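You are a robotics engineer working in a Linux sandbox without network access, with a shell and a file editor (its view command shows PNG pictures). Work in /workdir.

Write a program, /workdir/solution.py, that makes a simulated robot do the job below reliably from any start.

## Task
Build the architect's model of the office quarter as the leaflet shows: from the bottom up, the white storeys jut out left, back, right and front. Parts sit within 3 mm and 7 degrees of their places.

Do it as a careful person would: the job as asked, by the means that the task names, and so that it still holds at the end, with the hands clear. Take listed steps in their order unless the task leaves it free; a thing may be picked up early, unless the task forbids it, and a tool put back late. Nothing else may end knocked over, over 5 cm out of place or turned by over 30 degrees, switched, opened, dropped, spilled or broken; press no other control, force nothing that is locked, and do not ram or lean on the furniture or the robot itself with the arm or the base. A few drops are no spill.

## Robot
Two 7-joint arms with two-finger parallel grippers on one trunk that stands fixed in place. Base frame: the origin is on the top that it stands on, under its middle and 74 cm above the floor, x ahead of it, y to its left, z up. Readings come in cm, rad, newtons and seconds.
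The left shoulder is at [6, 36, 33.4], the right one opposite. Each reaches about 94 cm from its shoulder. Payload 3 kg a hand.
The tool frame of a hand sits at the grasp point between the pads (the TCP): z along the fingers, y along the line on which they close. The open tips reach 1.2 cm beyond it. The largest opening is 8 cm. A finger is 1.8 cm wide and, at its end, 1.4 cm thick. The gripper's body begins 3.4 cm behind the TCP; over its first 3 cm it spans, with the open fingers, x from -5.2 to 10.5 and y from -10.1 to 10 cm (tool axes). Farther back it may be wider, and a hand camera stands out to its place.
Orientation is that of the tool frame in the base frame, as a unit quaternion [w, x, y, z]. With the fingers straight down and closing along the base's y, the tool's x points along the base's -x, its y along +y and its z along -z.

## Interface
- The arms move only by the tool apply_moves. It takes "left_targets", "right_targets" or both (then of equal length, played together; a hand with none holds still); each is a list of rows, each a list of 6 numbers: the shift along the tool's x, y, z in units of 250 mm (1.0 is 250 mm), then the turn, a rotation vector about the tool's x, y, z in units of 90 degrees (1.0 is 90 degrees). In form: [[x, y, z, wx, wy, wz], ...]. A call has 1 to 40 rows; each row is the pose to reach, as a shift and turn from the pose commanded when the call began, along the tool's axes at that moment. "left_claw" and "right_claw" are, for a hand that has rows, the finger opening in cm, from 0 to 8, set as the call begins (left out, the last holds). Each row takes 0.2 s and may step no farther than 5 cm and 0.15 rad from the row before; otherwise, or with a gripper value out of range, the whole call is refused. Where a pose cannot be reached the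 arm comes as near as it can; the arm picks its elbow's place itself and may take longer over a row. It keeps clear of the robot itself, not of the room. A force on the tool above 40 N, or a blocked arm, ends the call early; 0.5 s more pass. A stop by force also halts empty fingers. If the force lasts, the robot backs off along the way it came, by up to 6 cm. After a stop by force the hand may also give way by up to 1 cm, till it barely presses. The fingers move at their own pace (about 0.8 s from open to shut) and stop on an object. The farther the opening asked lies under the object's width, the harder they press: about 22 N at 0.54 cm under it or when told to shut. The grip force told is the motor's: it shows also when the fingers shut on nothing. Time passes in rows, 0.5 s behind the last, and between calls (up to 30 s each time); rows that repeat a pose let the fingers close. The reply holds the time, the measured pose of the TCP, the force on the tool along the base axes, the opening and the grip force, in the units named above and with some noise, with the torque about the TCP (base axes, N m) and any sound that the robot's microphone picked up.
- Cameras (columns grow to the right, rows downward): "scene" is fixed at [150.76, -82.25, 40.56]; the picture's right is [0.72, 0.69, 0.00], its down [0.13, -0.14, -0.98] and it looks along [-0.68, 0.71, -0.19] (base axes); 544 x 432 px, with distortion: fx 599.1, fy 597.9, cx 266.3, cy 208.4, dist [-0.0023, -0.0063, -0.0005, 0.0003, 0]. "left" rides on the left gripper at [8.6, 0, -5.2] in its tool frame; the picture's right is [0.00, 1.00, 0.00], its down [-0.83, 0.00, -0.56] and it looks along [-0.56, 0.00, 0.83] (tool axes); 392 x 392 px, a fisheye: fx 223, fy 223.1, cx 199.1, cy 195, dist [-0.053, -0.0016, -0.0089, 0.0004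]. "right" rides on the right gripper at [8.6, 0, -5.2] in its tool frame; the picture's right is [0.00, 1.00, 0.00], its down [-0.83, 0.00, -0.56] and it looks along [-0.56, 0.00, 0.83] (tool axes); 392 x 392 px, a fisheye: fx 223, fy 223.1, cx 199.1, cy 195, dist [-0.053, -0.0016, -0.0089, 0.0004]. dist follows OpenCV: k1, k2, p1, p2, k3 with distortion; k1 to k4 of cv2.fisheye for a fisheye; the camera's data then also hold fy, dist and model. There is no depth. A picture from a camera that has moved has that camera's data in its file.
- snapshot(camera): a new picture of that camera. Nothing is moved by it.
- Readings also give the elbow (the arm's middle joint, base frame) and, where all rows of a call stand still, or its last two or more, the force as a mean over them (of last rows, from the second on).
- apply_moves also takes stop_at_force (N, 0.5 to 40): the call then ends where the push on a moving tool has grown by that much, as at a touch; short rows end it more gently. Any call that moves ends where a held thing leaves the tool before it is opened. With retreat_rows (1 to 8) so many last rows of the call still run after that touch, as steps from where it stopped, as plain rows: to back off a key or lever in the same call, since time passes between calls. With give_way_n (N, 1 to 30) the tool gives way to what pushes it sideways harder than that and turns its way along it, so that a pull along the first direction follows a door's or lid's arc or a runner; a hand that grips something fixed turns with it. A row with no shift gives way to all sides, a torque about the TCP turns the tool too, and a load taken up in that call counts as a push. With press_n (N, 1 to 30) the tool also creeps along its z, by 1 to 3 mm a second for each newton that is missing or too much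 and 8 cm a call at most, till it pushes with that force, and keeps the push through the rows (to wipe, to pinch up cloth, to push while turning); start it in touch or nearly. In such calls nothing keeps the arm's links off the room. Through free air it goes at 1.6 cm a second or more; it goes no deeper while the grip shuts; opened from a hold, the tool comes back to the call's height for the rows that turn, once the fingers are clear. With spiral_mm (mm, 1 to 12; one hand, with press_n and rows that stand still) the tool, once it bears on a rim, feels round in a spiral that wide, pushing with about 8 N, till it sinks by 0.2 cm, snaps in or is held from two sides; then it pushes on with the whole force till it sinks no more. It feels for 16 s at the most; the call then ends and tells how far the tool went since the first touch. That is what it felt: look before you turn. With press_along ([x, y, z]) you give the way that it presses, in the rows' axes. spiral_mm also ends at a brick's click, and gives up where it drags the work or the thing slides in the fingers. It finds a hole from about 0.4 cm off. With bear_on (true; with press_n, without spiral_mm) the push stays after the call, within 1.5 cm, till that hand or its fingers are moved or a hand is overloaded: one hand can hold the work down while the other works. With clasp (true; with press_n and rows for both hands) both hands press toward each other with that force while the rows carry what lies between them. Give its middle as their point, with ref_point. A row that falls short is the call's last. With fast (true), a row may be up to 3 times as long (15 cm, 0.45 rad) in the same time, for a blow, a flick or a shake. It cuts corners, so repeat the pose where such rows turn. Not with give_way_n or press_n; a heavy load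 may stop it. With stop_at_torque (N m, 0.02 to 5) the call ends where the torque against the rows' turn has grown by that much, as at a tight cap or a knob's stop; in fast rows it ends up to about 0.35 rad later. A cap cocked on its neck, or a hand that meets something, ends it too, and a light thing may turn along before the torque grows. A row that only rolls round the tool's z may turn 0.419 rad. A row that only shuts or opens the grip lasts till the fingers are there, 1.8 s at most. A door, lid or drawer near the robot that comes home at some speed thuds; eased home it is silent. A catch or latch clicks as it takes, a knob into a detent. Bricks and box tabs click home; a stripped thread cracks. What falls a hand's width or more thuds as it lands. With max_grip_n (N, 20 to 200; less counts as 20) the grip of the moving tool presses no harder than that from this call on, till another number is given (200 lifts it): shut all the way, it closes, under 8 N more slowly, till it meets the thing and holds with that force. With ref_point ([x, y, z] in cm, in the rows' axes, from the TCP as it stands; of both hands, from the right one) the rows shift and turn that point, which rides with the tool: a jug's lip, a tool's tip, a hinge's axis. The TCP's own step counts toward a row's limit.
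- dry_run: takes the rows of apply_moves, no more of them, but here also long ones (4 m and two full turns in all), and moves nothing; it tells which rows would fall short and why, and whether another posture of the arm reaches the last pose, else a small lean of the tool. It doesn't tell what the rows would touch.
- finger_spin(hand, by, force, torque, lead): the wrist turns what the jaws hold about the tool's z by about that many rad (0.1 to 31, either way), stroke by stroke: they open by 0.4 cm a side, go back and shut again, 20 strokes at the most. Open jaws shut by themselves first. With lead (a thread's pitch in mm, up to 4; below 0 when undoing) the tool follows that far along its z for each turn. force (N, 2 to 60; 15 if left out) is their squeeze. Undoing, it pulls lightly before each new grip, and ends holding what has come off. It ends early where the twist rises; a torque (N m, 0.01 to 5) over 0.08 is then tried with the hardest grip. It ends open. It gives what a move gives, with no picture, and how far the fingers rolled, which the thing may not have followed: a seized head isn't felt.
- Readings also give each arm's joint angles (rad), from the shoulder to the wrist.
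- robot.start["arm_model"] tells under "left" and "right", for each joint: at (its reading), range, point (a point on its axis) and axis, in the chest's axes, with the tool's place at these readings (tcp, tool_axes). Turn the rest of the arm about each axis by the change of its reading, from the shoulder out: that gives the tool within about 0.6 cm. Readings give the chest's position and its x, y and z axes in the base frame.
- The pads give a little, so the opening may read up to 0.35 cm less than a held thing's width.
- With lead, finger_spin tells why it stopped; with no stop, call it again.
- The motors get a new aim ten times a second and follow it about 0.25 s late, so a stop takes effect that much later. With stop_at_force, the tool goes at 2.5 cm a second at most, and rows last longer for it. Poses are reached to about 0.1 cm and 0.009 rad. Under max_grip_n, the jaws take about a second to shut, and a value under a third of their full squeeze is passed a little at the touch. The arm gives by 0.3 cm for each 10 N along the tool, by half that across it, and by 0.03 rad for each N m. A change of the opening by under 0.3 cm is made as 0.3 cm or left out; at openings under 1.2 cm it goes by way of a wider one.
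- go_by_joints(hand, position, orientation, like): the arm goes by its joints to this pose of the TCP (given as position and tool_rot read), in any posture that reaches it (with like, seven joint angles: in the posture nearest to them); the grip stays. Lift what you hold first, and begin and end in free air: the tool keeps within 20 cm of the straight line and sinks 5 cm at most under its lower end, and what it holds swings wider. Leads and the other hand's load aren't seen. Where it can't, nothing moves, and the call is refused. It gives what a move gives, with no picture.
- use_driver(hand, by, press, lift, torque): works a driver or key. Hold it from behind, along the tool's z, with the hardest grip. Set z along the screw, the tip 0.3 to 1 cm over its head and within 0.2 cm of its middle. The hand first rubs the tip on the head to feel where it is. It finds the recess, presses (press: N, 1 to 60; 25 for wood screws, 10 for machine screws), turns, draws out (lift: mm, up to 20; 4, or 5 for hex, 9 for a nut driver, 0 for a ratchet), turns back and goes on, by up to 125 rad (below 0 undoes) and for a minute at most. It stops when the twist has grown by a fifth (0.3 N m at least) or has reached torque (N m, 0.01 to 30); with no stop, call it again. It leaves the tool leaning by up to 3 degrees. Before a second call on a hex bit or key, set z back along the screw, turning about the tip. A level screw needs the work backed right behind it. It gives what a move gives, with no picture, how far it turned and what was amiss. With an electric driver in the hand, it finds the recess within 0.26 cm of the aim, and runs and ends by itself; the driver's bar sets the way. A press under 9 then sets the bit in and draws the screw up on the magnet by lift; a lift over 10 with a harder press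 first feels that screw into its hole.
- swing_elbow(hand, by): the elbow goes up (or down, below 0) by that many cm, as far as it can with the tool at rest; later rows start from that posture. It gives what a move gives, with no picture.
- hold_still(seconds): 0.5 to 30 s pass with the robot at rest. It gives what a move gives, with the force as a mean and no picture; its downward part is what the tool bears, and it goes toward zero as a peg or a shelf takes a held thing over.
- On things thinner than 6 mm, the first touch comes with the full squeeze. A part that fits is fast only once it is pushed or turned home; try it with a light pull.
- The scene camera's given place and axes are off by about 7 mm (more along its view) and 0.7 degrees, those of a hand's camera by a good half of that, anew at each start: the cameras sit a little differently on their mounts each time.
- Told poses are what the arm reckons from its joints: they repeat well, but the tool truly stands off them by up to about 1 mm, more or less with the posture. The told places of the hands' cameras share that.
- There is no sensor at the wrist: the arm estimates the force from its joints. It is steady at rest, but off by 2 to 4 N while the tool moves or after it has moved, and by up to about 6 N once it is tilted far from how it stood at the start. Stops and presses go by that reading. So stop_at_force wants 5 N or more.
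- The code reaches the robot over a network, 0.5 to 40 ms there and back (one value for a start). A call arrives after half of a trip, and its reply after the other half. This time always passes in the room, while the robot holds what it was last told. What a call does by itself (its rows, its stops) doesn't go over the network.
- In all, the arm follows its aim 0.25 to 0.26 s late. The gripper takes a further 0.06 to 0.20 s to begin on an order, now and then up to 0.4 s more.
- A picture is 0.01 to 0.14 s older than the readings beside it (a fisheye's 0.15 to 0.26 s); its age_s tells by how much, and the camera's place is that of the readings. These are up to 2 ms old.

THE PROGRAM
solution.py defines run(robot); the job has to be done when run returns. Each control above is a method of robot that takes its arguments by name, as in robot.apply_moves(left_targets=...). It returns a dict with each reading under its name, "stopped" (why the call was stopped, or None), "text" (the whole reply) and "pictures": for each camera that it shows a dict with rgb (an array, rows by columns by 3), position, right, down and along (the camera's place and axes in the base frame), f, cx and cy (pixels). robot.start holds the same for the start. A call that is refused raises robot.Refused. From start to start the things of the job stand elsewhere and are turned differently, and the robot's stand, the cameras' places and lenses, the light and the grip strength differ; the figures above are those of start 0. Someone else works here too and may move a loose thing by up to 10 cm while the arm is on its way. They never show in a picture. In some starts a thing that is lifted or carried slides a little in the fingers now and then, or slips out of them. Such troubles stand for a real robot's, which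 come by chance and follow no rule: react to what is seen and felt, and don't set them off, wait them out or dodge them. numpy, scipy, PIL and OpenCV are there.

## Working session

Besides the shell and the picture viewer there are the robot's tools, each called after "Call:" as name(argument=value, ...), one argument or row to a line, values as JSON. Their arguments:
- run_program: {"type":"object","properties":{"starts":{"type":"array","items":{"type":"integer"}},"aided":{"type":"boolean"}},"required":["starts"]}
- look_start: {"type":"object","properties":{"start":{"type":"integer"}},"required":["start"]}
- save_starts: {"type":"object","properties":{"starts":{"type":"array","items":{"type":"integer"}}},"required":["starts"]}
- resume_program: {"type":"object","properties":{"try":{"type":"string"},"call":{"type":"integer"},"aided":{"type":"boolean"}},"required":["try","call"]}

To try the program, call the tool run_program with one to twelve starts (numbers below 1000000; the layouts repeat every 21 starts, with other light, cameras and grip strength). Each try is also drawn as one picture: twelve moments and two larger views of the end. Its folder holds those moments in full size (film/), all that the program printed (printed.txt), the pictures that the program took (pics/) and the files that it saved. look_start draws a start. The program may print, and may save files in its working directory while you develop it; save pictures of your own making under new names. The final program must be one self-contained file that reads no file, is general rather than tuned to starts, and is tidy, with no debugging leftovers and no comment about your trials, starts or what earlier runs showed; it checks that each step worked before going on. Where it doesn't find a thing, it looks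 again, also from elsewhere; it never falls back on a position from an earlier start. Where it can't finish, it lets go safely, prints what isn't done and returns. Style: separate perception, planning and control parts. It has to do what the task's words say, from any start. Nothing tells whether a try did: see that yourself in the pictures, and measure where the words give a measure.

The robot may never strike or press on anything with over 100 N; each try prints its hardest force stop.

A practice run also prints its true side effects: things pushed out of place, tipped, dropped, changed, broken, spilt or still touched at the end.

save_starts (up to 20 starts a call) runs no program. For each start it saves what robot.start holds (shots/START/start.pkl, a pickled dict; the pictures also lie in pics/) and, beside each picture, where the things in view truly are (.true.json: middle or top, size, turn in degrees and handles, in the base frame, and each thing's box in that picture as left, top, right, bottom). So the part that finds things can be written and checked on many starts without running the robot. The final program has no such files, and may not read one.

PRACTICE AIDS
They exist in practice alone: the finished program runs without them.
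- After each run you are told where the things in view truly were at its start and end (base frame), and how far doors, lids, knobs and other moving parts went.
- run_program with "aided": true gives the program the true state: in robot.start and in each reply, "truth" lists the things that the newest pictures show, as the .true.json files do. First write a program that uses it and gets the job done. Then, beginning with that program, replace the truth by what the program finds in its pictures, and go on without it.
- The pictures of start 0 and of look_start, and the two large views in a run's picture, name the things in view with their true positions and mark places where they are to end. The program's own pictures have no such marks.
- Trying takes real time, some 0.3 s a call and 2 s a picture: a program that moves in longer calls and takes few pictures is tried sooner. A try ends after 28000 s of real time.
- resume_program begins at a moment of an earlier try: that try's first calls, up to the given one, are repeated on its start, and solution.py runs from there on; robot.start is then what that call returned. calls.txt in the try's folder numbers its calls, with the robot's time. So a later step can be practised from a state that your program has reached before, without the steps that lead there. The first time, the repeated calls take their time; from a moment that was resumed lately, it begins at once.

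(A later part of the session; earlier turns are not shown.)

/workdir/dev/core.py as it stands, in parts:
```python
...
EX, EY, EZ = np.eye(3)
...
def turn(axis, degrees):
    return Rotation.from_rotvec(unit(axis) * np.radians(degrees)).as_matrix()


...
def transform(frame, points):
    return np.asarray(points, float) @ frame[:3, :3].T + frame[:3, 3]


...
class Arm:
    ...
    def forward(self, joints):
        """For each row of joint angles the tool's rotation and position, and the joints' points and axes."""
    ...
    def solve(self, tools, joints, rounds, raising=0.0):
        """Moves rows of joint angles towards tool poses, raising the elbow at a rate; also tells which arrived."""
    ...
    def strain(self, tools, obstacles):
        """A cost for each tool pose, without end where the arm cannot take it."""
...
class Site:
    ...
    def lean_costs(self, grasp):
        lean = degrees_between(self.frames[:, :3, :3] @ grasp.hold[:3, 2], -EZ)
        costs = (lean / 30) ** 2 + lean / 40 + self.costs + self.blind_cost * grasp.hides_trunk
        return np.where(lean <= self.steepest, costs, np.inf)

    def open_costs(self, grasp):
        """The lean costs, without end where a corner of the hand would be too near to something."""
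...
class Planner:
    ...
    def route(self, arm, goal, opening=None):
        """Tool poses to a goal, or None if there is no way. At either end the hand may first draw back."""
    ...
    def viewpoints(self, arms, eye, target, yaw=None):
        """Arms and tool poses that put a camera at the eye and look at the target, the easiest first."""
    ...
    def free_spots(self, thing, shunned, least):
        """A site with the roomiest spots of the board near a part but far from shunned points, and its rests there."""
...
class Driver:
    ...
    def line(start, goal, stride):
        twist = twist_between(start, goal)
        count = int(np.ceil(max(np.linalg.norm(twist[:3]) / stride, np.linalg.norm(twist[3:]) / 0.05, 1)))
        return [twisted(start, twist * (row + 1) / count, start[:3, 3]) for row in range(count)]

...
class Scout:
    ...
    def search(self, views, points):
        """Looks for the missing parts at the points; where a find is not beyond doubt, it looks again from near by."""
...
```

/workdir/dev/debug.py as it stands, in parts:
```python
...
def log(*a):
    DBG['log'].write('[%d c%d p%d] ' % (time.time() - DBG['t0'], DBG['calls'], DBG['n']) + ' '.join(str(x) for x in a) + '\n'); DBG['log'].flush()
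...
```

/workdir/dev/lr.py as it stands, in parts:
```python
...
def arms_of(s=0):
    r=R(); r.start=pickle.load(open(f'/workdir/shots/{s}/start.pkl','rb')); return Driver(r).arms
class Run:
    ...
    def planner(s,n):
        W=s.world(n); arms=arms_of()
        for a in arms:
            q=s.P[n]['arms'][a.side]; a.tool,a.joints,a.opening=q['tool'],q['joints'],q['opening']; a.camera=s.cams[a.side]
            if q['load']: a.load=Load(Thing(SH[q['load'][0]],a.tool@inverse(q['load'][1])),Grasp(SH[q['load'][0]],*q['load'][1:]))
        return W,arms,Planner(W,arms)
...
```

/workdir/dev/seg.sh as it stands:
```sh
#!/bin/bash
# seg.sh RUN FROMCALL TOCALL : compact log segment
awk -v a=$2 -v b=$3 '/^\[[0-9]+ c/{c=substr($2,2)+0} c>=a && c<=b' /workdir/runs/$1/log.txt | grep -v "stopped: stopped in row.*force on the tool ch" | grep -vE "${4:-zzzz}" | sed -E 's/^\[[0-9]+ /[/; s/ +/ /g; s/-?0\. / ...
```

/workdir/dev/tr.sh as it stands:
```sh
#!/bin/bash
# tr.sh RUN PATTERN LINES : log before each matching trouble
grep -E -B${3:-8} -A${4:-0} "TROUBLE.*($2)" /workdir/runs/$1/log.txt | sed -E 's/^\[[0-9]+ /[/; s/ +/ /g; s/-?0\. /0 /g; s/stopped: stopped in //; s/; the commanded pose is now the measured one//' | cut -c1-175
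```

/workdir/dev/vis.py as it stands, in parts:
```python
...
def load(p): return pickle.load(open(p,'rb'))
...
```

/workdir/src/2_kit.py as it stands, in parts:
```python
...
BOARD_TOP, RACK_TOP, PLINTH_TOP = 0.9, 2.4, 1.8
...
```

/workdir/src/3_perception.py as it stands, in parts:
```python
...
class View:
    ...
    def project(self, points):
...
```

```bash
cd /workdir/dev && export OMP_NUM_THREADS=1 && cat > t_x.py <<'E'
from lr import *
np.set_printoptions(precision=2,suppress=True,linewidth=200)
for d,n,tg in (('012_start14',110,(19.5,-12,26.4)),('012_start16',147,(46.4,11.2,18.3))):
    r=Run(d); W,arms,P=r.planner(n); a=next(a for a in arms if a.side==r.P[n]['side'])
    _,_,pts,ax=a.forward(a.joints[None]); print(d,'axis6',ax[0,5],'axis5',ax[0,4],'axis4',ax[0,3],'to thing',np.array(tg)-pts[0,5])
st=pickle.load(open('/workdir/shots/0/start.pkl','rb')); pic=st['pictures']['scene']; arms=arms_of(0)
k=3; im=cv2.resize(pic['rgb'],None,fx=k,fy=k,interpolation=cv2.INTER_CUBIC)
for a in arms:
    _,_,pts,ax=a.forward(a.joints[None]); print(a.side,ax[0].round(1).tolist(), a.limits.tolist())
    for p in pts[0]:
        cv2.circle(im,tuple((k*vis.project(pic,p)).astype(int)),4,(255,0,0),-1)
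    for j in (1,3,5):
        cv2.line(im,tuple((k*vis.project(pic,pts[0,j])).astype(int)),tuple((k*vis.project(pic,pts[0,j]+13*ax[0,j])).astype(int)),(0,255,0),2)
        cv2.line(im,tuple((k*vis.project(pic,pts[0,j])).astype(int)),tuple((k*vis.project(pic,pts[0,j]-13*ax[0,j])).astype(int)),(0,0,255),2)
Image.fromarray(im[:1000,:1500]).save('/tmp/a.png')
E
sed -i '1a from PIL import Image' t_x.py; python3 t_x.py
```

```text
012_start14 axis6 [ 0.99 -0.    0.13] axis5 [-0.09  0.66  0.75] axis4 [ 0.81  0.48 -0.32] to thing [-13.36  -0.55  -3.53]
012_start16 axis6 [0.7  0.7  0.15] axis5 [-0.37  0.18  0.91] axis4 [ 0.34  0.94 -0.05] to thing [-3.22 -8.35 -6.41]
left [[0.0, 0.0, -1.0], [-0.1, 1.0, 0.0], [0.2, 0.0, -1.0], [-0.1, 1.0, 0.0], [-0.8, -0.1, 0.6], [-0.1, 1.0, -0.0], [0.0, 0.0, 1.0]] [[-2.86234, 2.86234], [-1.72788, 1.72788], [-2.86234, 2.86234], [0.10472, 3.03687], [-2.86234, 2.86234], [-0.57596, 3.12414], [-3.64774, 2.07694]]
right [[0.0, 0.0, 1.0], [0.0, 1.0, 0.0], [0.3, -0.0, 1.0], [-0.0, 1.0, 0.0], [0.9, 0.0, -0.5], [-0.0, 1.0, -0.0], [0.0, -0.0, -1.0]] [[-2.86234, 2.86234], [-1.72788, 1.72788], [-2.86234, 2.86234], [0.10472, 3.03687], [-2.86234, 2.86234], [-0.57596, 3.12414], [-3.64774, 2.07694]]
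```

View /tmp/a.png

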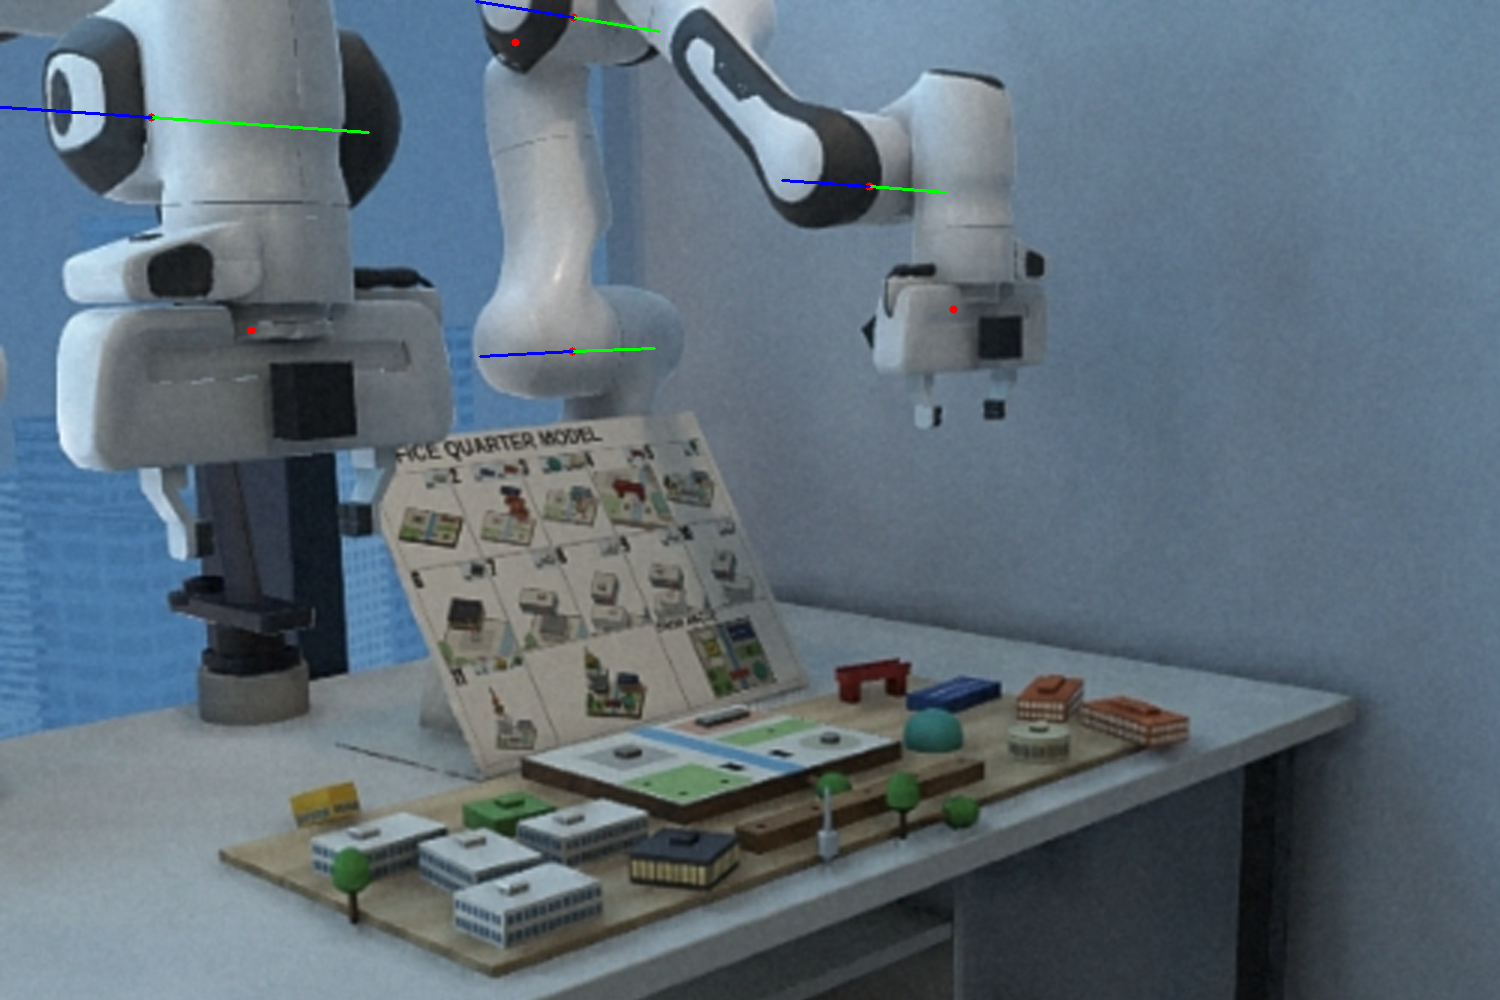

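```bash
cd /workdir && awk '/==== step 17/{f=1} f' runs/012_start15/log.txt | grep -v "track [rdwfsl][^p]" | sed -E 's/^\[[0-9]+ /[/; s/ +/ /g; s/-?0\. /0 /g; s/stopped: stopped in //; s/; the commanded pose.*//' | cut -c1-165 | head -48; echo; bash dev/tr.sh 012_start9 "top is not seen" 9 0
```

```text
[c619 p170] ==== step 17 spire
[c619 p170] PLAN spire cost 11.9 seats True 2.6s
 pick left c3.1 tcp [71.25 21.54 1.52] lean 0 yaw 2 w0.5 o2.3 hold [-0.78 0 -0.2 ]
 drop right c1.1 tcp [55.26 15.11 20.13] lean 0 yaw 44 w1.4 o3.2 hold [0 0 2.58] 
 meet left c3.1 tcp [ 53.35 -12. 15. ] lean 48 yaw -82 w0.5 o2.3 hold [-0.78 0 -0.2 ] 
 meet right c1.1 tcp [ 53.83 -14.52 16.33] lean 48 yaw 82 w1.4 o3.2 hold [0 0 2.58]
[c621 p171] track spire score 0.40 (was 0.40) seen 49 moved [-0.07 0.02 0 0.02 0.43 0.38] truth d [ 0.08 -0.06 0.04] tilt 90/90.4 dyaw 0.0
[c623 p171] feel False left to go [ 0.02 -0.03 0.09] F [-0.5 0.4 0.5] 
[c624 p172] track spire score 0.40 (was 0.40) seen 91 moved [-0.01 0.02 0 -0.01 0.43 -0.08] truth d [ 0.07 -0.04 0.04] tilt 90/90.9 dyaw -0.0
[c626 p172] feel False left to go [ 0.01 -0.01 0.01] F [-0.4 -0.2 0.8] 
[c627 p172] closed True 0.44 37.5
[c630 p173] held spire score 0.35 moved(tool) [ 0.02 -0.01 0.01] [ 0 -0.36 0.8 ] truth d [ 0.05 0 0.09] tilt 48/47.8 dyaw -0.0
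[c632 p174] offered [-0.09 -0.02 -0.02 -0.2 0.06 0.13] truth d [-0.04 -0.03 -0.02] tilt 48/47.7 dyaw -0.0
[c634 p174] feel False left to go [ 0.04 0.04 -0.03] F [ 1.4 -0.4 -0.1] 
[c635 p175] offered [-0.08 -0.05 -0.02 -0.28 0.19 0.34] truth d [-0.03 -0.05 -0.02] tilt 48/47.6 dyaw -0.0
[c637 p175] feel False left to go [ 0.06 -0.03 -0.01] F [ 0.7 -1.6 -0.5] 
[c638 p175] closed True 1.28 32.5
[c642 p175] elbow left [-0.17 -0.26 -0.01 2.43 0 0.98 -1.74]
[c644 p176] held spire score 0.37 moved(tool) [ 0.41 0.03 -0.05] [ 0.62 -2.53 0.05] truth d [-0.27 -0.28 0.24] tilt 0/2.6 dyaw -0.0
[c644 p176] plinth True 0.54 seen 193 [51.43 9.17 0.86] lean 0.0 yaw -91.0
[c644 p176] track tower top score 0.36 (was 0.45) seen 67 moved [ 0 0.03 0.01 -0.12 -0.03 0.17] truth d [ 0.04 0.01 -0.01] tilt 0/0.4 dyaw 0.1
[c646 p176] row 9 (right hand): the force on the tool changed .. as was asked
[c646 p176] feel True left to go [-0.06 -0.05 -1.53] F [ 0.4 -0.4 0.2] load [55.21 15.15 18.79] lean 0.3 yaw 44.2
[c646 p176] lower 1.23 
[c647 p176] relieved (0.5,) F -1.6
[c648 p177] held spire score 0.39 moved(tool) [-0.01 0.01 0 ] [-0.22 -0.04 0.02] truth d [-0.29 -0.29 0.27] tilt 2/0.1 dyaw -0.0
[c648 p177] plinth True 0.54 seen 193 [51.4 9.18 0.87] lean 0.0 yaw -91.0
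[c648 p177] track tower top score 0.36 (was 0.45) seen 66 moved [-0.01 0.03 0 -0.12 0.07 -0.4 ] truth d [-0.1 0.04 -0.01] tilt 0/0.4 dyaw -0.3
[c650 p177] row 13 (right hand): the force on the tool change .. as was asked
[c650 p177] feel True left to go [-0.09 -0.06 -0.65] F [ 0.5 -1.3 -0.2] load [55.2 15.21 17.91] lean 0.4 yaw 43.6
[c651 p177] feel True left to go [-0.11 -0.1 -0.97] F [-0.6 -1.6 15.6] load [55.33 15.33 17.84] lean 1.0 yaw 43.6
[c651 p177] lower 0.27 
[c652 p177] relieved (np.float64(1.1314835174747393),) F -1.5
[c653 p178] held spire score 0.41 moved(tool) [0 0 -0.] [ 0.1 -0.53 0 ] truth d [-0.33 -0.28 0.3 ] tilt 2/0.9 dyaw -0.0
[c653 p178] plinth True 0.55 seen 179 [51.41 9.18 0.86] lean 0.0 yaw -91.0
[c653 p178] track tower top score 0.08 (was 0.45) seen 59 moved [ 0.02 0 0 0.07 0.04 -0.87] truth d [-0.17 -0.26 -0.12] tilt 2/0.3 dyaw -1.2
[c653 p178] TROUBLE the tower top is not seen at its place [55.12 15.14 17.28]
[c653 p178] PLAN none 0.1s
[c653 p178] PLAN none 0.1s
[c654 p178] row 3 (right hand): the force on the tool changed .. as was asked
[c654 p178] feel True left to go [ -0.02 -0.03 -17.88] F [ 0.7 -1.2 -0.3] load [55.23 15.28 17.88] lean 0.9 yaw 43.6
[c654 p178] relieved () F -0.3
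[c658 p178] elbow right [-0.15 -0.27 -0.03 2.44 -0.01 0.97 -1.75]
[c664 p180] row 13 (left hand): the arm was blocked (upper ar .. m was blocked (upper arm on something outside)
[c668 p181] route left None 3.8s [41.58 13.46 13.27]
[c671 p181] row 14 (left hand): the arm was blocked (upper ar .. m was blocked (upper arm on something outside)
[c682 p185] plinth True 0.52 seen 699 [51.5 9.08 0.91] lean 0.0 yaw -91.0
[c689 p187] row 12 (left hand): the arm was blocked; the comm .. ped in row 12 (left hand): the arm was blocked

[c425 p111] feel False left to go [-0.11 0.14 -0.5 ] F [ 1.2 -0.3 11.8] load [45.62 2.24 17.36] lean 0.3 yaw -47.0
[c425 p111] lower -0.20 
[c426 p112] plinth True 0.51 seen 176 [49.26 8.14 0.87] lean 0.0 yaw 87.6
[c426 p112] held spire score 0.32 moved(tool) [-0.03 -0.02 0.73] [-1.77 17.73 0 ] truth d [-0.56 0.7 -0.36] tilt 70/17.7 dyaw -0.0
[c426 p112] stands_home False [ 0.19 -0.18 0.87] 17.7
[c427 p112] relieved (np.float64(1.59807044169875),) F -0.7
[c428 p113] held spire score 0.38 moved(tool) [-0.9 0.02 -0.5 ] [ 0.99 53.78 -0.69] truth d [ 0.12 -0.07 0 ] tilt 71/71.8 dyaw 0.0
[c428 p113] plinth True 0.50 seen 178 [49.25 8.15 0.87] lean 0.0 yaw 87.7
[c428 p113] track tower top score 0.10 (was 0.44) seen 52 moved [-0.03 0 0 0 -0.04 0.26] truth d [ 0.07 0.23 -0.01] tilt 0/0.2 dyaw 1.0
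[c428 p113] TROUBLE the tower top is not seen at its place [45.5 2.42 17.3 ]
```

```bash
cd /workdir/dev && export OMP_NUM_THREADS=1 && cat > t_x.py <<'E'
from lr import *
np.set_printoptions(precision=2,suppress=True,linewidth=200)
r=Run('012_start15')
for n in (178,179,180,181,182,185,186,187):
    W,arms,P=r.planner(n); a=arms[0]; pts=a.forward(a.joints[None])[2][0]
    print(n,r.P[n]['side'],r.P[n]['call'],'tcp',a.tool[:3,3].round(0),'j',a.joints,'elbow',pts[3].round(0),'wrist',pts[5].round(0),'sag %.2f'%a.sag)
print(transform(W.leaflet.frame,[(-21,0,29.7),(21,0,29.7)]))
W,arms,P=r.planner(177); a=arms[1]; t=a.load.thing
s=P.free_spots(t,(),.1); g=a.load.grasp; print(g.hold.round(2),g.width,len(s.frames),np.unique(s.costs.round(1)),np.isfinite(s.lean_costs(g)).sum(),np.isfinite(s.open_costs(g)).sum(), s.frames[::len(s.frames)//3,:3,3])
v=np.flatnonzero(np.isfinite(s.open_costs(g))); print(np.isfinite(a.strain(s.frames[v]@g.hold,s.obstacles)).sum())
E
python3 t_x.py; cd ..;  bash dev/seg.sh 012_start9 395 426 "plinth|track|stopped" | tail -22
```

```text
178 left 660 tcp [63. 19. 12.] j [ 0.12  1.    0.11  1.09  0.24  1.89 -0.01] elbow [37. 32. 44.] wrist [73. 24. 32.] sag 0.02
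179 left 662 tcp [52. 23. 12.] j [0.04 0.23 0.03 2.48 1.47 0.86 0.17] elbow [21. 35. 62.] wrist [45. 33. 31.] sag 0.42
180 left 668 tcp [50. 20. 17.] j [-0.13  0.04  0.35  2.55  1.3   0.66  1.41] elbow [15. 34. 65.] wrist [42. 28. 36.] sag 0.02
181 right 674 tcp [50. 44. 30.] j [-0.26 -0.27  0.07  2.44  0.03  0.97 -1.77] elbow [ 6. 35. 66.] wrist [41. 42. 51.] sag 0.07
182 left 677 tcp [43. 18. 15.] j [-0.07  0.03  0.49  2.54  0.06  0.79 -0.2 ] elbow [14. 33. 65.] wrist [40. 21. 37.] sag 0.47
185 left 685 tcp [63. 18. 12.] j [ 0.1   0.99  0.13  1.11  0.23  1.88 -0.  ] elbow [37. 32. 44.] wrist [73. 24. 32.] sag 0.04
186 left 687 tcp [52. 23. 12.] j [0.02 0.23 0.05 2.48 1.47 0.85 0.17] elbow [21. 35. 62.] wrist [45. 33. 31.] sag 0.40
187 left 692 tcp [58. 17. 23.] j [ 0.06  0.13  0.26  2.19  0.23  0.81 -2.35] elbow [18. 33. 64.] wrist [50. 22. 44.] sag 0.18
[[ 16.55 -13.51  26.51]
 [ 14.16  28.42  26.28]]
[[-1.   -0.   -0.05  0.4 ]
 [-0.    1.    0.01 -0.04]
 [ 0.05  0.01 -1.    2.48]
 [ 0.    0.    0.    1.  ]] 1.4 288 [3.9 8.9] 144 144 [[53.46 33.86  0.9 ]
 [62.45 34.38  0.9 ]
 [44.48 33.34  0.9 ]]
0
[c401 p106] ==== step 17 spire
[c401 p106] PLAN spire cost 2.4 seats True 1.7s
 pick left c2.0 tcp [63.09 5.68 3.79] lean 1 yaw 3 w1.4 o3.2 hold [0 0 2.88]
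 drop left c0.4 tcp [45.55 2.27 20.45] lean 0 yaw -47 w1.4 o3.2 hold [0 0 2.88]
[c403 p106] elbow right [-0.16 -0.26 -0.02 2.44 -0.01 0.97 -1.75]
[c407 p107] feel False left to go [0.05 0.05 0.01] F [1.3 0.8 2.1] 
[c410 p108] feel False left to go [ 0.01 -0.04 -0.02] F [ 1.5 -1.9 2.7] 
[c411 p108] closed True 1.27 22.1
[c414 p109] held spire score 0.43 moved(tool) [ 0.25 0.01 -0.02] [ 1.08 -11.25 0.07] truth d [-0.19 0.21 0.01] tilt 2/11.3 dyaw -0.0
[c416 p109] feel True left to go [-0.13 0.13 -1.22] F [-0.2 0.9 2.9] load [45.68 2.24 18.49] lean 0.3 yaw -47.2
[c416 p109] lower 0.90 
[c417 p109] relieved (np.float64(0.5000000000000014),) F -0.1
[c418 p110] held spire score 0.41 moved(tool) [0.01 0 0 ] [-0.68 0.33 -0.21] truth d [-0.18 0.22 0.1 ] tilt 17/0.9 dyaw 0.0
[c420 p110] feel True left to go [-0.01 -0.03 -1.19] F [ 1.5 -1. 1.8] load [45.55 2.4 18.46] lean 0.2 yaw -47.7
[c420 p110] lower 0.90 
[c421 p110] relieved (np.float64(0.500000000000005),) F -0.7
[c422 p111] held spire score 0.36 moved(tool) [0.06 0.01 0.01] [-0.18 0.74 -0.12] truth d [-0.27 0.31 0.13] tilt 23/0.5 dyaw -0.0
[c424 p111] feel True left to go [ 0.02 0.02 -0.46] F [ 1. -0.9 3.1] load [45.49 2.38 17.73] lean 0.2 yaw -47.2
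[c425 p111] feel False left to go [-0.11 0.14 -0.5 ] F [ 1.2 -0.3 11.8] load [45.62 2.24 17.36] lean 0.3 yaw -47.0
[c425 p111] lower -0.20 
[c426 p112] held spire score 0.32 moved(tool) [-0.03 -0.02 0.73] [-1.77 17.73 0 ] truth d [-0.56 0.7 -0.36] tilt 70/17.7 dyaw -0.0
[c426 p112] stands_home False [ 0.19 -0.18 0.87] 17.7
```

```bash
cd /workdir/dev && export OMP_NUM_THREADS=1 && cat > t_x.py <<'E'
from lr import *
import re
np.set_printoptions(precision=2,suppress=True,linewidth=200)
r=Run('012_start15'); W,arms,P=r.planner(179); a=arms[0]
target=np.array([55.23,15.28,BOARD_TOP]); target[:2]=W.loose[-1].centre[:2]
arm,tool=P.viewpoints(arms,target+turn(EZ,225)@(9,0,21),target)[0]; print(arm.side,tool[:3,3])
tools=P.route(arm,tool,8.0); j=a.joints[None]
for k,t in enumerate(tools[:20]):
    j,_=a.solve(t[None],j,5); pts=a.forward(j)[2][0]
    if k%2==0: print(k+1,t[:3,3].round(0),j[0],pts[3].round(0),pts[5].round(0))
for d in sorted(glob.glob('/workdir/runs/01[12]_*')):
    for l in open(d+'/log.txt'):
        m=re.search(r'held (\w+).*score (\S+) moved\(tool\) \[(.*?)\] \[(.*?)\] truth d \[(.*?)\] tilt (\S+)',l)
        if m and m[1] in('spire','tree'):
            mv,rot,td=(np.array(m[i].split(),float) for i in (3,4,5))
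            if np.abs(mv).max()>.2 or np.abs(rot).max()>6: print(d[-11:],l.split()[2],m[1],m[2],mv,rot[1],'err',td,m[6])
E
python3 t_x.py
```

```text
left [47.91  9.7  11.93]
1 [52. 23. 14.] [0.04 0.19 0.03 2.49 1.44 0.86 0.2 ] [20. 35. 63.] [45. 34. 32.]
3 [52. 23. 20.] [0.04 0.01 0.02 2.52 1.32 0.9  0.39] [15. 36. 65.] [43. 34. 38.]
5 [52. 23. 24.] [ 0.03 -0.08  0.02  2.52  1.25  0.93  0.49] [12. 36. 66.] [43. 34. 42.]
7 [52. 23. 24.] [ 0.04 -0.1   0.03  2.53  1.25  0.89  0.42] [11. 36. 66.] [42. 33. 42.]
9 [52. 22. 24.] [ 0.07 -0.12  0.05  2.56  1.25  0.8   0.26] [10. 35. 66.] [41. 32. 42.]
11 [51. 22. 24.] [ 0.09 -0.15  0.09  2.58  1.24  0.7   0.1 ] [ 9. 35. 66.] [40. 30. 42.]
13 [51. 21. 24.] [ 0.12 -0.16  0.12  2.59  1.23  0.61 -0.06] [ 9. 35. 66.] [39. 28. 42.]
15 [51. 20. 24.] [ 0.14 -0.18  0.15  2.61  1.21  0.51 -0.21] [ 8. 34. 66.] [38. 26. 42.]
17 [51. 20. 24.] [ 0.17 -0.18  0.18  2.62  1.18  0.42 -0.35] [ 8. 34. 66.] [37. 24. 42.]
19 [51. 19. 24.] [ 0.19 -0.18  0.22  2.64  1.13  0.32 -0.47] [ 8. 34. 66.] [36. 23. 41.]
011_start10 p149] spire 0.42 [-0.32 -0.    0.18] -0.8 err [-0.11  0.07 -0.34] 2/0.9
/011_start2 p98] tree 0.33 [-0.06 -0.01 -0.25] 0.65 err [ 0.46 -0.46 -0.3 ] 45/0.8
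/011_start4 p190] tree 0.31 [ 0.31  0.02 -0.1 ] 12.82 err [-0.03 -0.29  0.14] 1/13.0
/011_start7 p76] tree 0.39 [ 0.31  0.01 -0.31] 4.83 err [-0.31  0.07  0.41] 92/95.0
/011_start7 p83] tree 0.44 [ 0.2   0.   -0.25] 1.43 err [0.06 0.08 0.03] 0/1.3
012_start12 p80] tree 0.48 [ 0.38  0.02 -0.17] 11.34 err [-0.06 -0.29 -0.04] 1/11.2
012_start12 p83] tree 0.32 [-0.48  0.01 -0.21] -8.32 err [-0.01 -0.2  -0.35] 36/8.8
012_start12 p84] tree 0.38 [-0.19 -0.01 -0.08] -13.84 err [-0.02 -0.04 -0.27] 36/22.7
012_start12 p85] tree 0.39 [ 0.39  0.   -0.08] 12.53 err [-0.03 -0.23 -0.07] 2/12.7
012_start15 p92] tree 0.37 [ 0.52  0.02 -0.14] -1.59 err [-0.06 -0.76 -0.14] 44/47.1
012_start15 p98] tree 0.22 [ 0.25 -0.01 -0.09] 12.35 err [ 0.21 -0.25 -0.31] 2/12.2
012_start15 p111] tree 0.37 [ 0.38  0.   -0.33] 13.08 err [ 0.03 -0.26  0.13] 7/13.6
012_start15 p113] tree 0.34 [ 0.1   0.02 -0.08] 8.34 err [-0.02 -0.39  0.04] 6/9.0
012_start15 p117] tree 0.30 [-0.78 -0.01  0.01] -41.72 err [ 0.13 -0.17  0.05] 42/42.2
012_start15 p118] tree 0.36 [-0.62 -0.    0.14] -4.4 err [-0.31  0.25 -0.24] 0/4.2
012_start15 p119] tree 0.34 [-0.18 -0.   -0.18] -13.26 err [-0.47  0.46 -0.09] 0/17.6
012_start15 p146] tree 0.32 [ 0.35  0.02 -0.02] 6.57 err [-0.06 -0.43  0.24] 1/6.6
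012_start15 p147] tree 0.43 [-0.28  0.   -0.04] -6.64 err [-0.01 -0.16  0.07] 7/6.9
012_start15 p176] spire 0.37 [ 0.41  0.03 -0.05] -2.53 err [-0.27 -0.28  0.24] 0/2.6
012_start16 p94] tree 0.41 [ 0.39  0.03 -0.24] 9.55 err [ 0.06 -0.25  0.12] 0/9.4
012_start16 p97] tree 0.20 [-1.92  0.01  0.41] -48.46 err [-0.28  0.86 -0.12] 60/49.0
012_start16 p98] tree 0.33 [-0.15 -0.01 -0.17] -12.63 err [-0.3   0.88  0.11] 59/61.4
012_start16 p113] tree 0.43 [ 0.34 -0.   -0.21] 2.51 err [-0.37  0.05  0.33] 89/87.7
012_start16 p121] tree 0.28 [ 0.35  0.01 -0.21] 11.4 err [-0.05 -0.11 -0.05] 3/11.4
012_start17 p128] tree 0.43 [ 0.36  0.   -0.13] -0.73 err [-0.04 -0.1   0.09] 1/0.7
012_start17 p129] tree 0.41 [ 0.3   0.   -0.06] 12.97 err [-0.02 -0.38  0.18] 1/12.8
/012_start3 p102] tree 0.38 [ 0.38  0.01 -0.16] 12.56 err [-0.02 -0.34  0.14] 1/12.8
/012_start5 p116] tree 0.25 [-0.33 -0.   -0.08] -10.29 err [-0.14  0.32  0.15] 1/10.2
/012_start9 p109] spire 0.43 [ 0.25  0.01 -0.02] -11.25 err [-0.19  0.21  0.01] 2/11.3
/012_start9 p112] spire 0.32 [-0.03 -0.02  0.73] 17.73 err [-0.56  0.7  -0.36] 70/17.7
/012_start9 p113] spire 0.38 [-0.9   0.02 -0.5 ] 53.78 err [ 0.12 -0.07  0.  ] 71/71.8
/012_start9 p129] spire 0.26 [-0.65  0.04  0.11] 1.97 err [ 0.55  0.51 -0.25] 1/1.9
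/012_start9 p130] spire 0.26 [-0.12  0.02  0.14] 11.46 err [ 0.59  0.61 -0.13] 1/11.5
/012_start9 p131] spire 0.35 [0.05 0.02 0.15] 16.05 err [ 0.63  0.67 -0.17] 13/16.1
/012_start9 p134] spire 0.38 [-0.03  0.    0.18] 17.13 err [0.72 0.79 0.23] 33/17.7
/012_start9 p136] spire 0.34 [-0.06 -0.    0.27] 10.0 err [0.93 0.98 0.74] 61/10.6
/012_start9 p137] spire 0.23 [ 0.04  0.01 -0.21] -13.17 err [ 0.8   0.54 -0.91] 18/76.6
```

```bash
cd /workdir && export OMP_NUM_THREADS=1 && cat > dev/seats.py <<'E'
import glob,re,sys
from collections import defaultdict
S=defaultdict(list); N=defaultdict(int)
for d in sorted(glob.glob('/workdir/runs/'+sys.argv[1]+'*'),key=lambda s:int(s.split('start')[1])):
    cur=None; ev=[]
    def flush():
        if cur and ev:
            N[cur]+=1
            if len([e for e in ev if e[0] in '-0123456789'])>1 or any(e[0] in 'PHX' for e in ev): S[cur].append(d.split('start')[1]+':'+','.join(ev))
    nf=0
    for l in open(d+'/log.txt'):
        if '==== ' in l:
            flush(); ev=[]; m=re.search(r'==== step \d+ (.*)',l); cur=m and re.sub(r' \d| jutting.*','',m[1])
        elif ' feel ' in l and 'load' in l: nf+=1
        elif ' lower ' in l: ev.append(l.split('lower')[1].split()[0]+'p'*(nf>1)+'s'*('spiral' in l)); nf=0; ev[-1]=ev[-1]
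        elif 'held' in l or 'closed' in l: nf=0
        elif 'stands_home False' in l: ev.append('H')
        elif 'TROUBLE' in l and ev: ev.append('X')
        elif 'INSPECT' in l and ev: ev.append('i')
        elif 'confirm' in l and 'False' in l and ev and ev[-1]=='i': ev.append('Xbad'+l.split('False')[1].strip().split()[0][1:])
    flush()
for k in N: print(k,N[k],' '.join(S[k]))
E
python3 dev/seats.py 012_; grep -c "lower .*" runs/012_start12/log.txt; grep -h -B3 " lower " runs/012_*/log.txt | grep -A1 -B1 "feel.*F.* 1[0-9]\.[0-9]*\]\|feel.*F.* 2[0-9]\.[0-9]*\]" | grep -c lower; cd dev; python3 t_tree.py 012_ | cut -c1-130
```

```text
lower wing floor 12 5:0.48p,-0.02,wing 12:0.52p,0.00,wing 13:0.49p,-0.03,wing 14:0.53p,-0.04p,wing 20:0.52p,-0.01p,wing
upper wing floor 12 
solar roof 12 
round hall 12 20:0.54p,0.05
dome 12 
footbridge 12 
tree 55 5:-0.05,H,0.04 5:1.10,1.10,-0.37s 5:1.10,1.10,-0.00s 12:1.10,1.10,-0.02s 12:1.10,1.10,0.05ps,H,-0.25ps 13:0.03,i,Xbad0.28 13:-0.10,i,Xbad0.47 14:1.10,1.10,-0.05s 15:1.10,0.07,i,Xbad0.4 15:1.10,1.10,-0.04s 15:1.10,1.10,0.03s 15:0.70p,0.69p,-0.40s,H,0.12s,i,Xbad0.59 15:1.10,1.10,1.10,1.10,0.34ps,0.14s,H,0.68p,0.64p,0.64p,0.64p,0.61p,0.55p,0.43p,0.12p,H,-0.00p,H,0.05,H,0.05,H,0.04,i,Xbad0. 15:1.10,1.10,0.08s 16:1.10,1.10,-0.64ps,H,0.21ps,i,Xbad0. 16:-0.23,i,Xbad0.25 17:-0.29,i,Xbad0.32 17:1.10,1.10,-0.14s 18:1.10,1.10,-0.14s,i,Xbad0. 19:0.03,i,Xbad0.43 19:1.10,0.01
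lobby block 12 12:0.54p,-0.00p
storey 47 17:0.57p,0.06 18:0.49p,0.03
roof garden 11 
tower top 11 
spire 12 9:0.90,0.90,-0.20p,H,X 9:0.90,0.90,0.90,0.90,0.90,0.25p,0.90 15:1.23,0.27p,X
27
62
5 6 l n 3   hold z 3.79 tool moved [0.01 0.  ] crown held [0. 0.] after [ 0.01 -0.01] ['1.9']
5 7 r n 3   hold z 3.94 tool moved [-0.21 -0.56] crown held [0. 0.] after [ 0.04 -0.03] ['-0.3']
5 8 r n 3   hold z 3.52 tool moved [0.07 0.02] crown held [-0.  0.] after [0.04 0.04] ['0.']
12 7 l n 3 S hold z 3.80 tool moved [ 0.08 -0.07] crown held [0. 0.] after [-0.01 -0.01] ['0.8']
12 9 r n 5   hold z 4.01 tool moved [ 1.46 -0.04] crown held [0. 0.] after [0.03 0.  ] ['-0.7']
13 6 r n 1   hold z 3.80 tool moved [ 0.07 -0.06] crown held [0. 0.] after [ 0.27 -0.15] ['0.9']
13 7 l n 1   hold z 4.13 tool moved [-0.03  0.01] crown held [0. 0.] after [-0.33 -0.09] ['5.4']
14 7 r n 3 S hold z 4.13 tool moved [0.21 0.04] crown held [-0.  0.] after [ 0.   -0.02] ['-1.']
15 6 l n 2   hold z 3.75 tool moved [-0.01 -0.09] crown held [0. 0.] after [0.34 0.19] ['1.4']
15 6 l n 3 S hold z 3.79 tool moved [ 0.17 -0.08] crown held [0. 0.] after [ 0.04 -0.07] ['1.4']
15 7 r n 3 S hold z 3.82 tool moved [-0.14  0.01] crown held [0. 0.] after [0.07 0.03] ['-1.']
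15 9 l n 5 S hold z 3.97 tool moved [-0.69  0.  ] crown held [0. 0.] after [ 0.26 -0.03] ['0.5']
15 9 r n 24   hold z 3.55 tool moved [3.54 0.12] crown held [0. 0.] after [0. 0.] ['0.7']
15 9 r n 3   hold z 3.65 tool moved [-0.09 -0.03] crown held [0. 0.] after [-0.01 -0.01] ['-0.8']
16 9 r n 5   hold z 4.09 tool moved [ 4.68 -0.1 ] crown held [-0. -0.] after [-0. -0.] ['-0.1']
16 9 r n 1   hold z 4.07 tool moved [-0.08  0.04] crown held [ 0. -0.] after [ 0.24 -0.07] ['1.5']
17 6 r n 1   hold z 4.15 tool moved [-0.1  -0.04] crown held [0. 0.] after [0.32 0.02] ['3.2']
17 7 l n 3 S hold z 3.80 tool moved [0.09 0.03] crown held [0. 0.] after [-0.05 -0.06] ['0.9']
18 9 r n 3 S hold z 4.03 tool moved [-0.05 -0.3 ] crown held [0. 0.] after [-0.  0.] ['11.2']
19 7 r n 1   hold z 4.18 tool moved [-0.05  0.  ] crown held [0. 0.] after [-0.29  0.01] ['6.']
19 7 l n 2   hold z 3.65 tool moved [-0.05 -0.02] crown held [0. 0.] after [-0.01 -0.14] ['6.6']
```

```bash
cd /workdir && show(){ awk -v s="==== step $2 " -v k=$3 'index($0,"==== "){f=0} index($0,s){n++; if(n==k)f=1} f' runs/$1/log.txt | grep -vE "plinth|track|stopped|relieved|elbow" | sed -E 's/^\[[0-9]+ c[0-9]+ /[/; s/ +/ /g; s/-?0\. /0 /g; s/left to go//; s/moved\(tool\)//; s/ dyaw.*//' | cut -c1-140 | head -${4:-30}; }; show 012_start16 9 1 34; echo; show 012_start12 9 1 28
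```

```text
[p84] ==== step 9 tree 4
[p84] PLAN tree cost 9.6 seats False 1.8s
 pick left c4.3 tcp [61.61 4.84 3.06] lean 4 yaw -1 w2.7 o4.5 hold [0.9 0.17 3.28]
 drop left c5.3 tcp [64.18 38.05 2.95] lean 15 yaw 15 w2.7 o4.5 hold [0.9 0.17 3.28]
[p84] PLAN tree cost 9.6 seats False 4.0s
 pick left c4.3 tcp [61.61 4.84 3.06] lean 4 yaw -1 w2.7 o4.5 hold [0.9 0.17 3.28]
 drop left c5.3 tcp [64.18 38.05 2.95] lean 15 yaw 15 w2.7 o4.5 hold [0.9 0.17 3.28]
[p85] feel False  [0 0 0.02] F [-0.1 0.1 -0.7] 
[p86] feel False  [ 0.02 -0.04 -0.06] F [ 0 0.8 -1. ] 
[p86] closed True 2.61 32.9
[p87] held tree score 0.36  [ 0.01 0 -0.02] [ 0.23 0.16 -0.95] truth d [-0.03 0.1 0.04] tilt 90/89.7
[p87] feel True  [-0.08 0.06 -0.37] F [-0.8 0.6 -0.5] load [67.02 36.21 2.13] lean 90.2 yaw -140.7

[p70] ==== step 9 tree 4
[p70] PLAN tree cost 6.4 seats False 0.9s
 pick left c1.4 tcp [60.45 5.22 2.82] lean 10 yaw -13 w2.3 o4.1 hold [0.71 0 3.26]
 drop left c5.1 tcp [49.16 35.97 2.76] lean 15 yaw -0 w2.3 o4.1 hold [0.71 0 3.26]
[p70] PLAN tree cost 6.4 seats False 3.4s
 pick left c1.4 tcp [60.45 5.22 2.82] lean 10 yaw -13 w2.3 o4.1 hold [0.71 0 3.26]
 drop left c5.1 tcp [49.16 35.97 2.76] lean 15 yaw -0 w2.3 o4.1 hold [0.71 0 3.26]
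[p71] feel False  [ 0.04 0.08 -0.03] F [ 0.6 -2.3 1.1] 
[p72] feel False  [ 0.01 -0.03 -0.01] F [-0.6 -0.7 1.4] 
[p72] closed True 2.14 25.4
[p73] held tree score 0.54  [0.05 0.02 0.01] [ 0.06 -1.83 0.04] truth d [-0.09 0.01 0.04] tilt 93/92.0
[p73] feel True  [ 0.03 0 -0.32] F [-0.5 -2.5 3.4] load [52.4 35.97 2.08] lean 90.2 yaw 117.4
```

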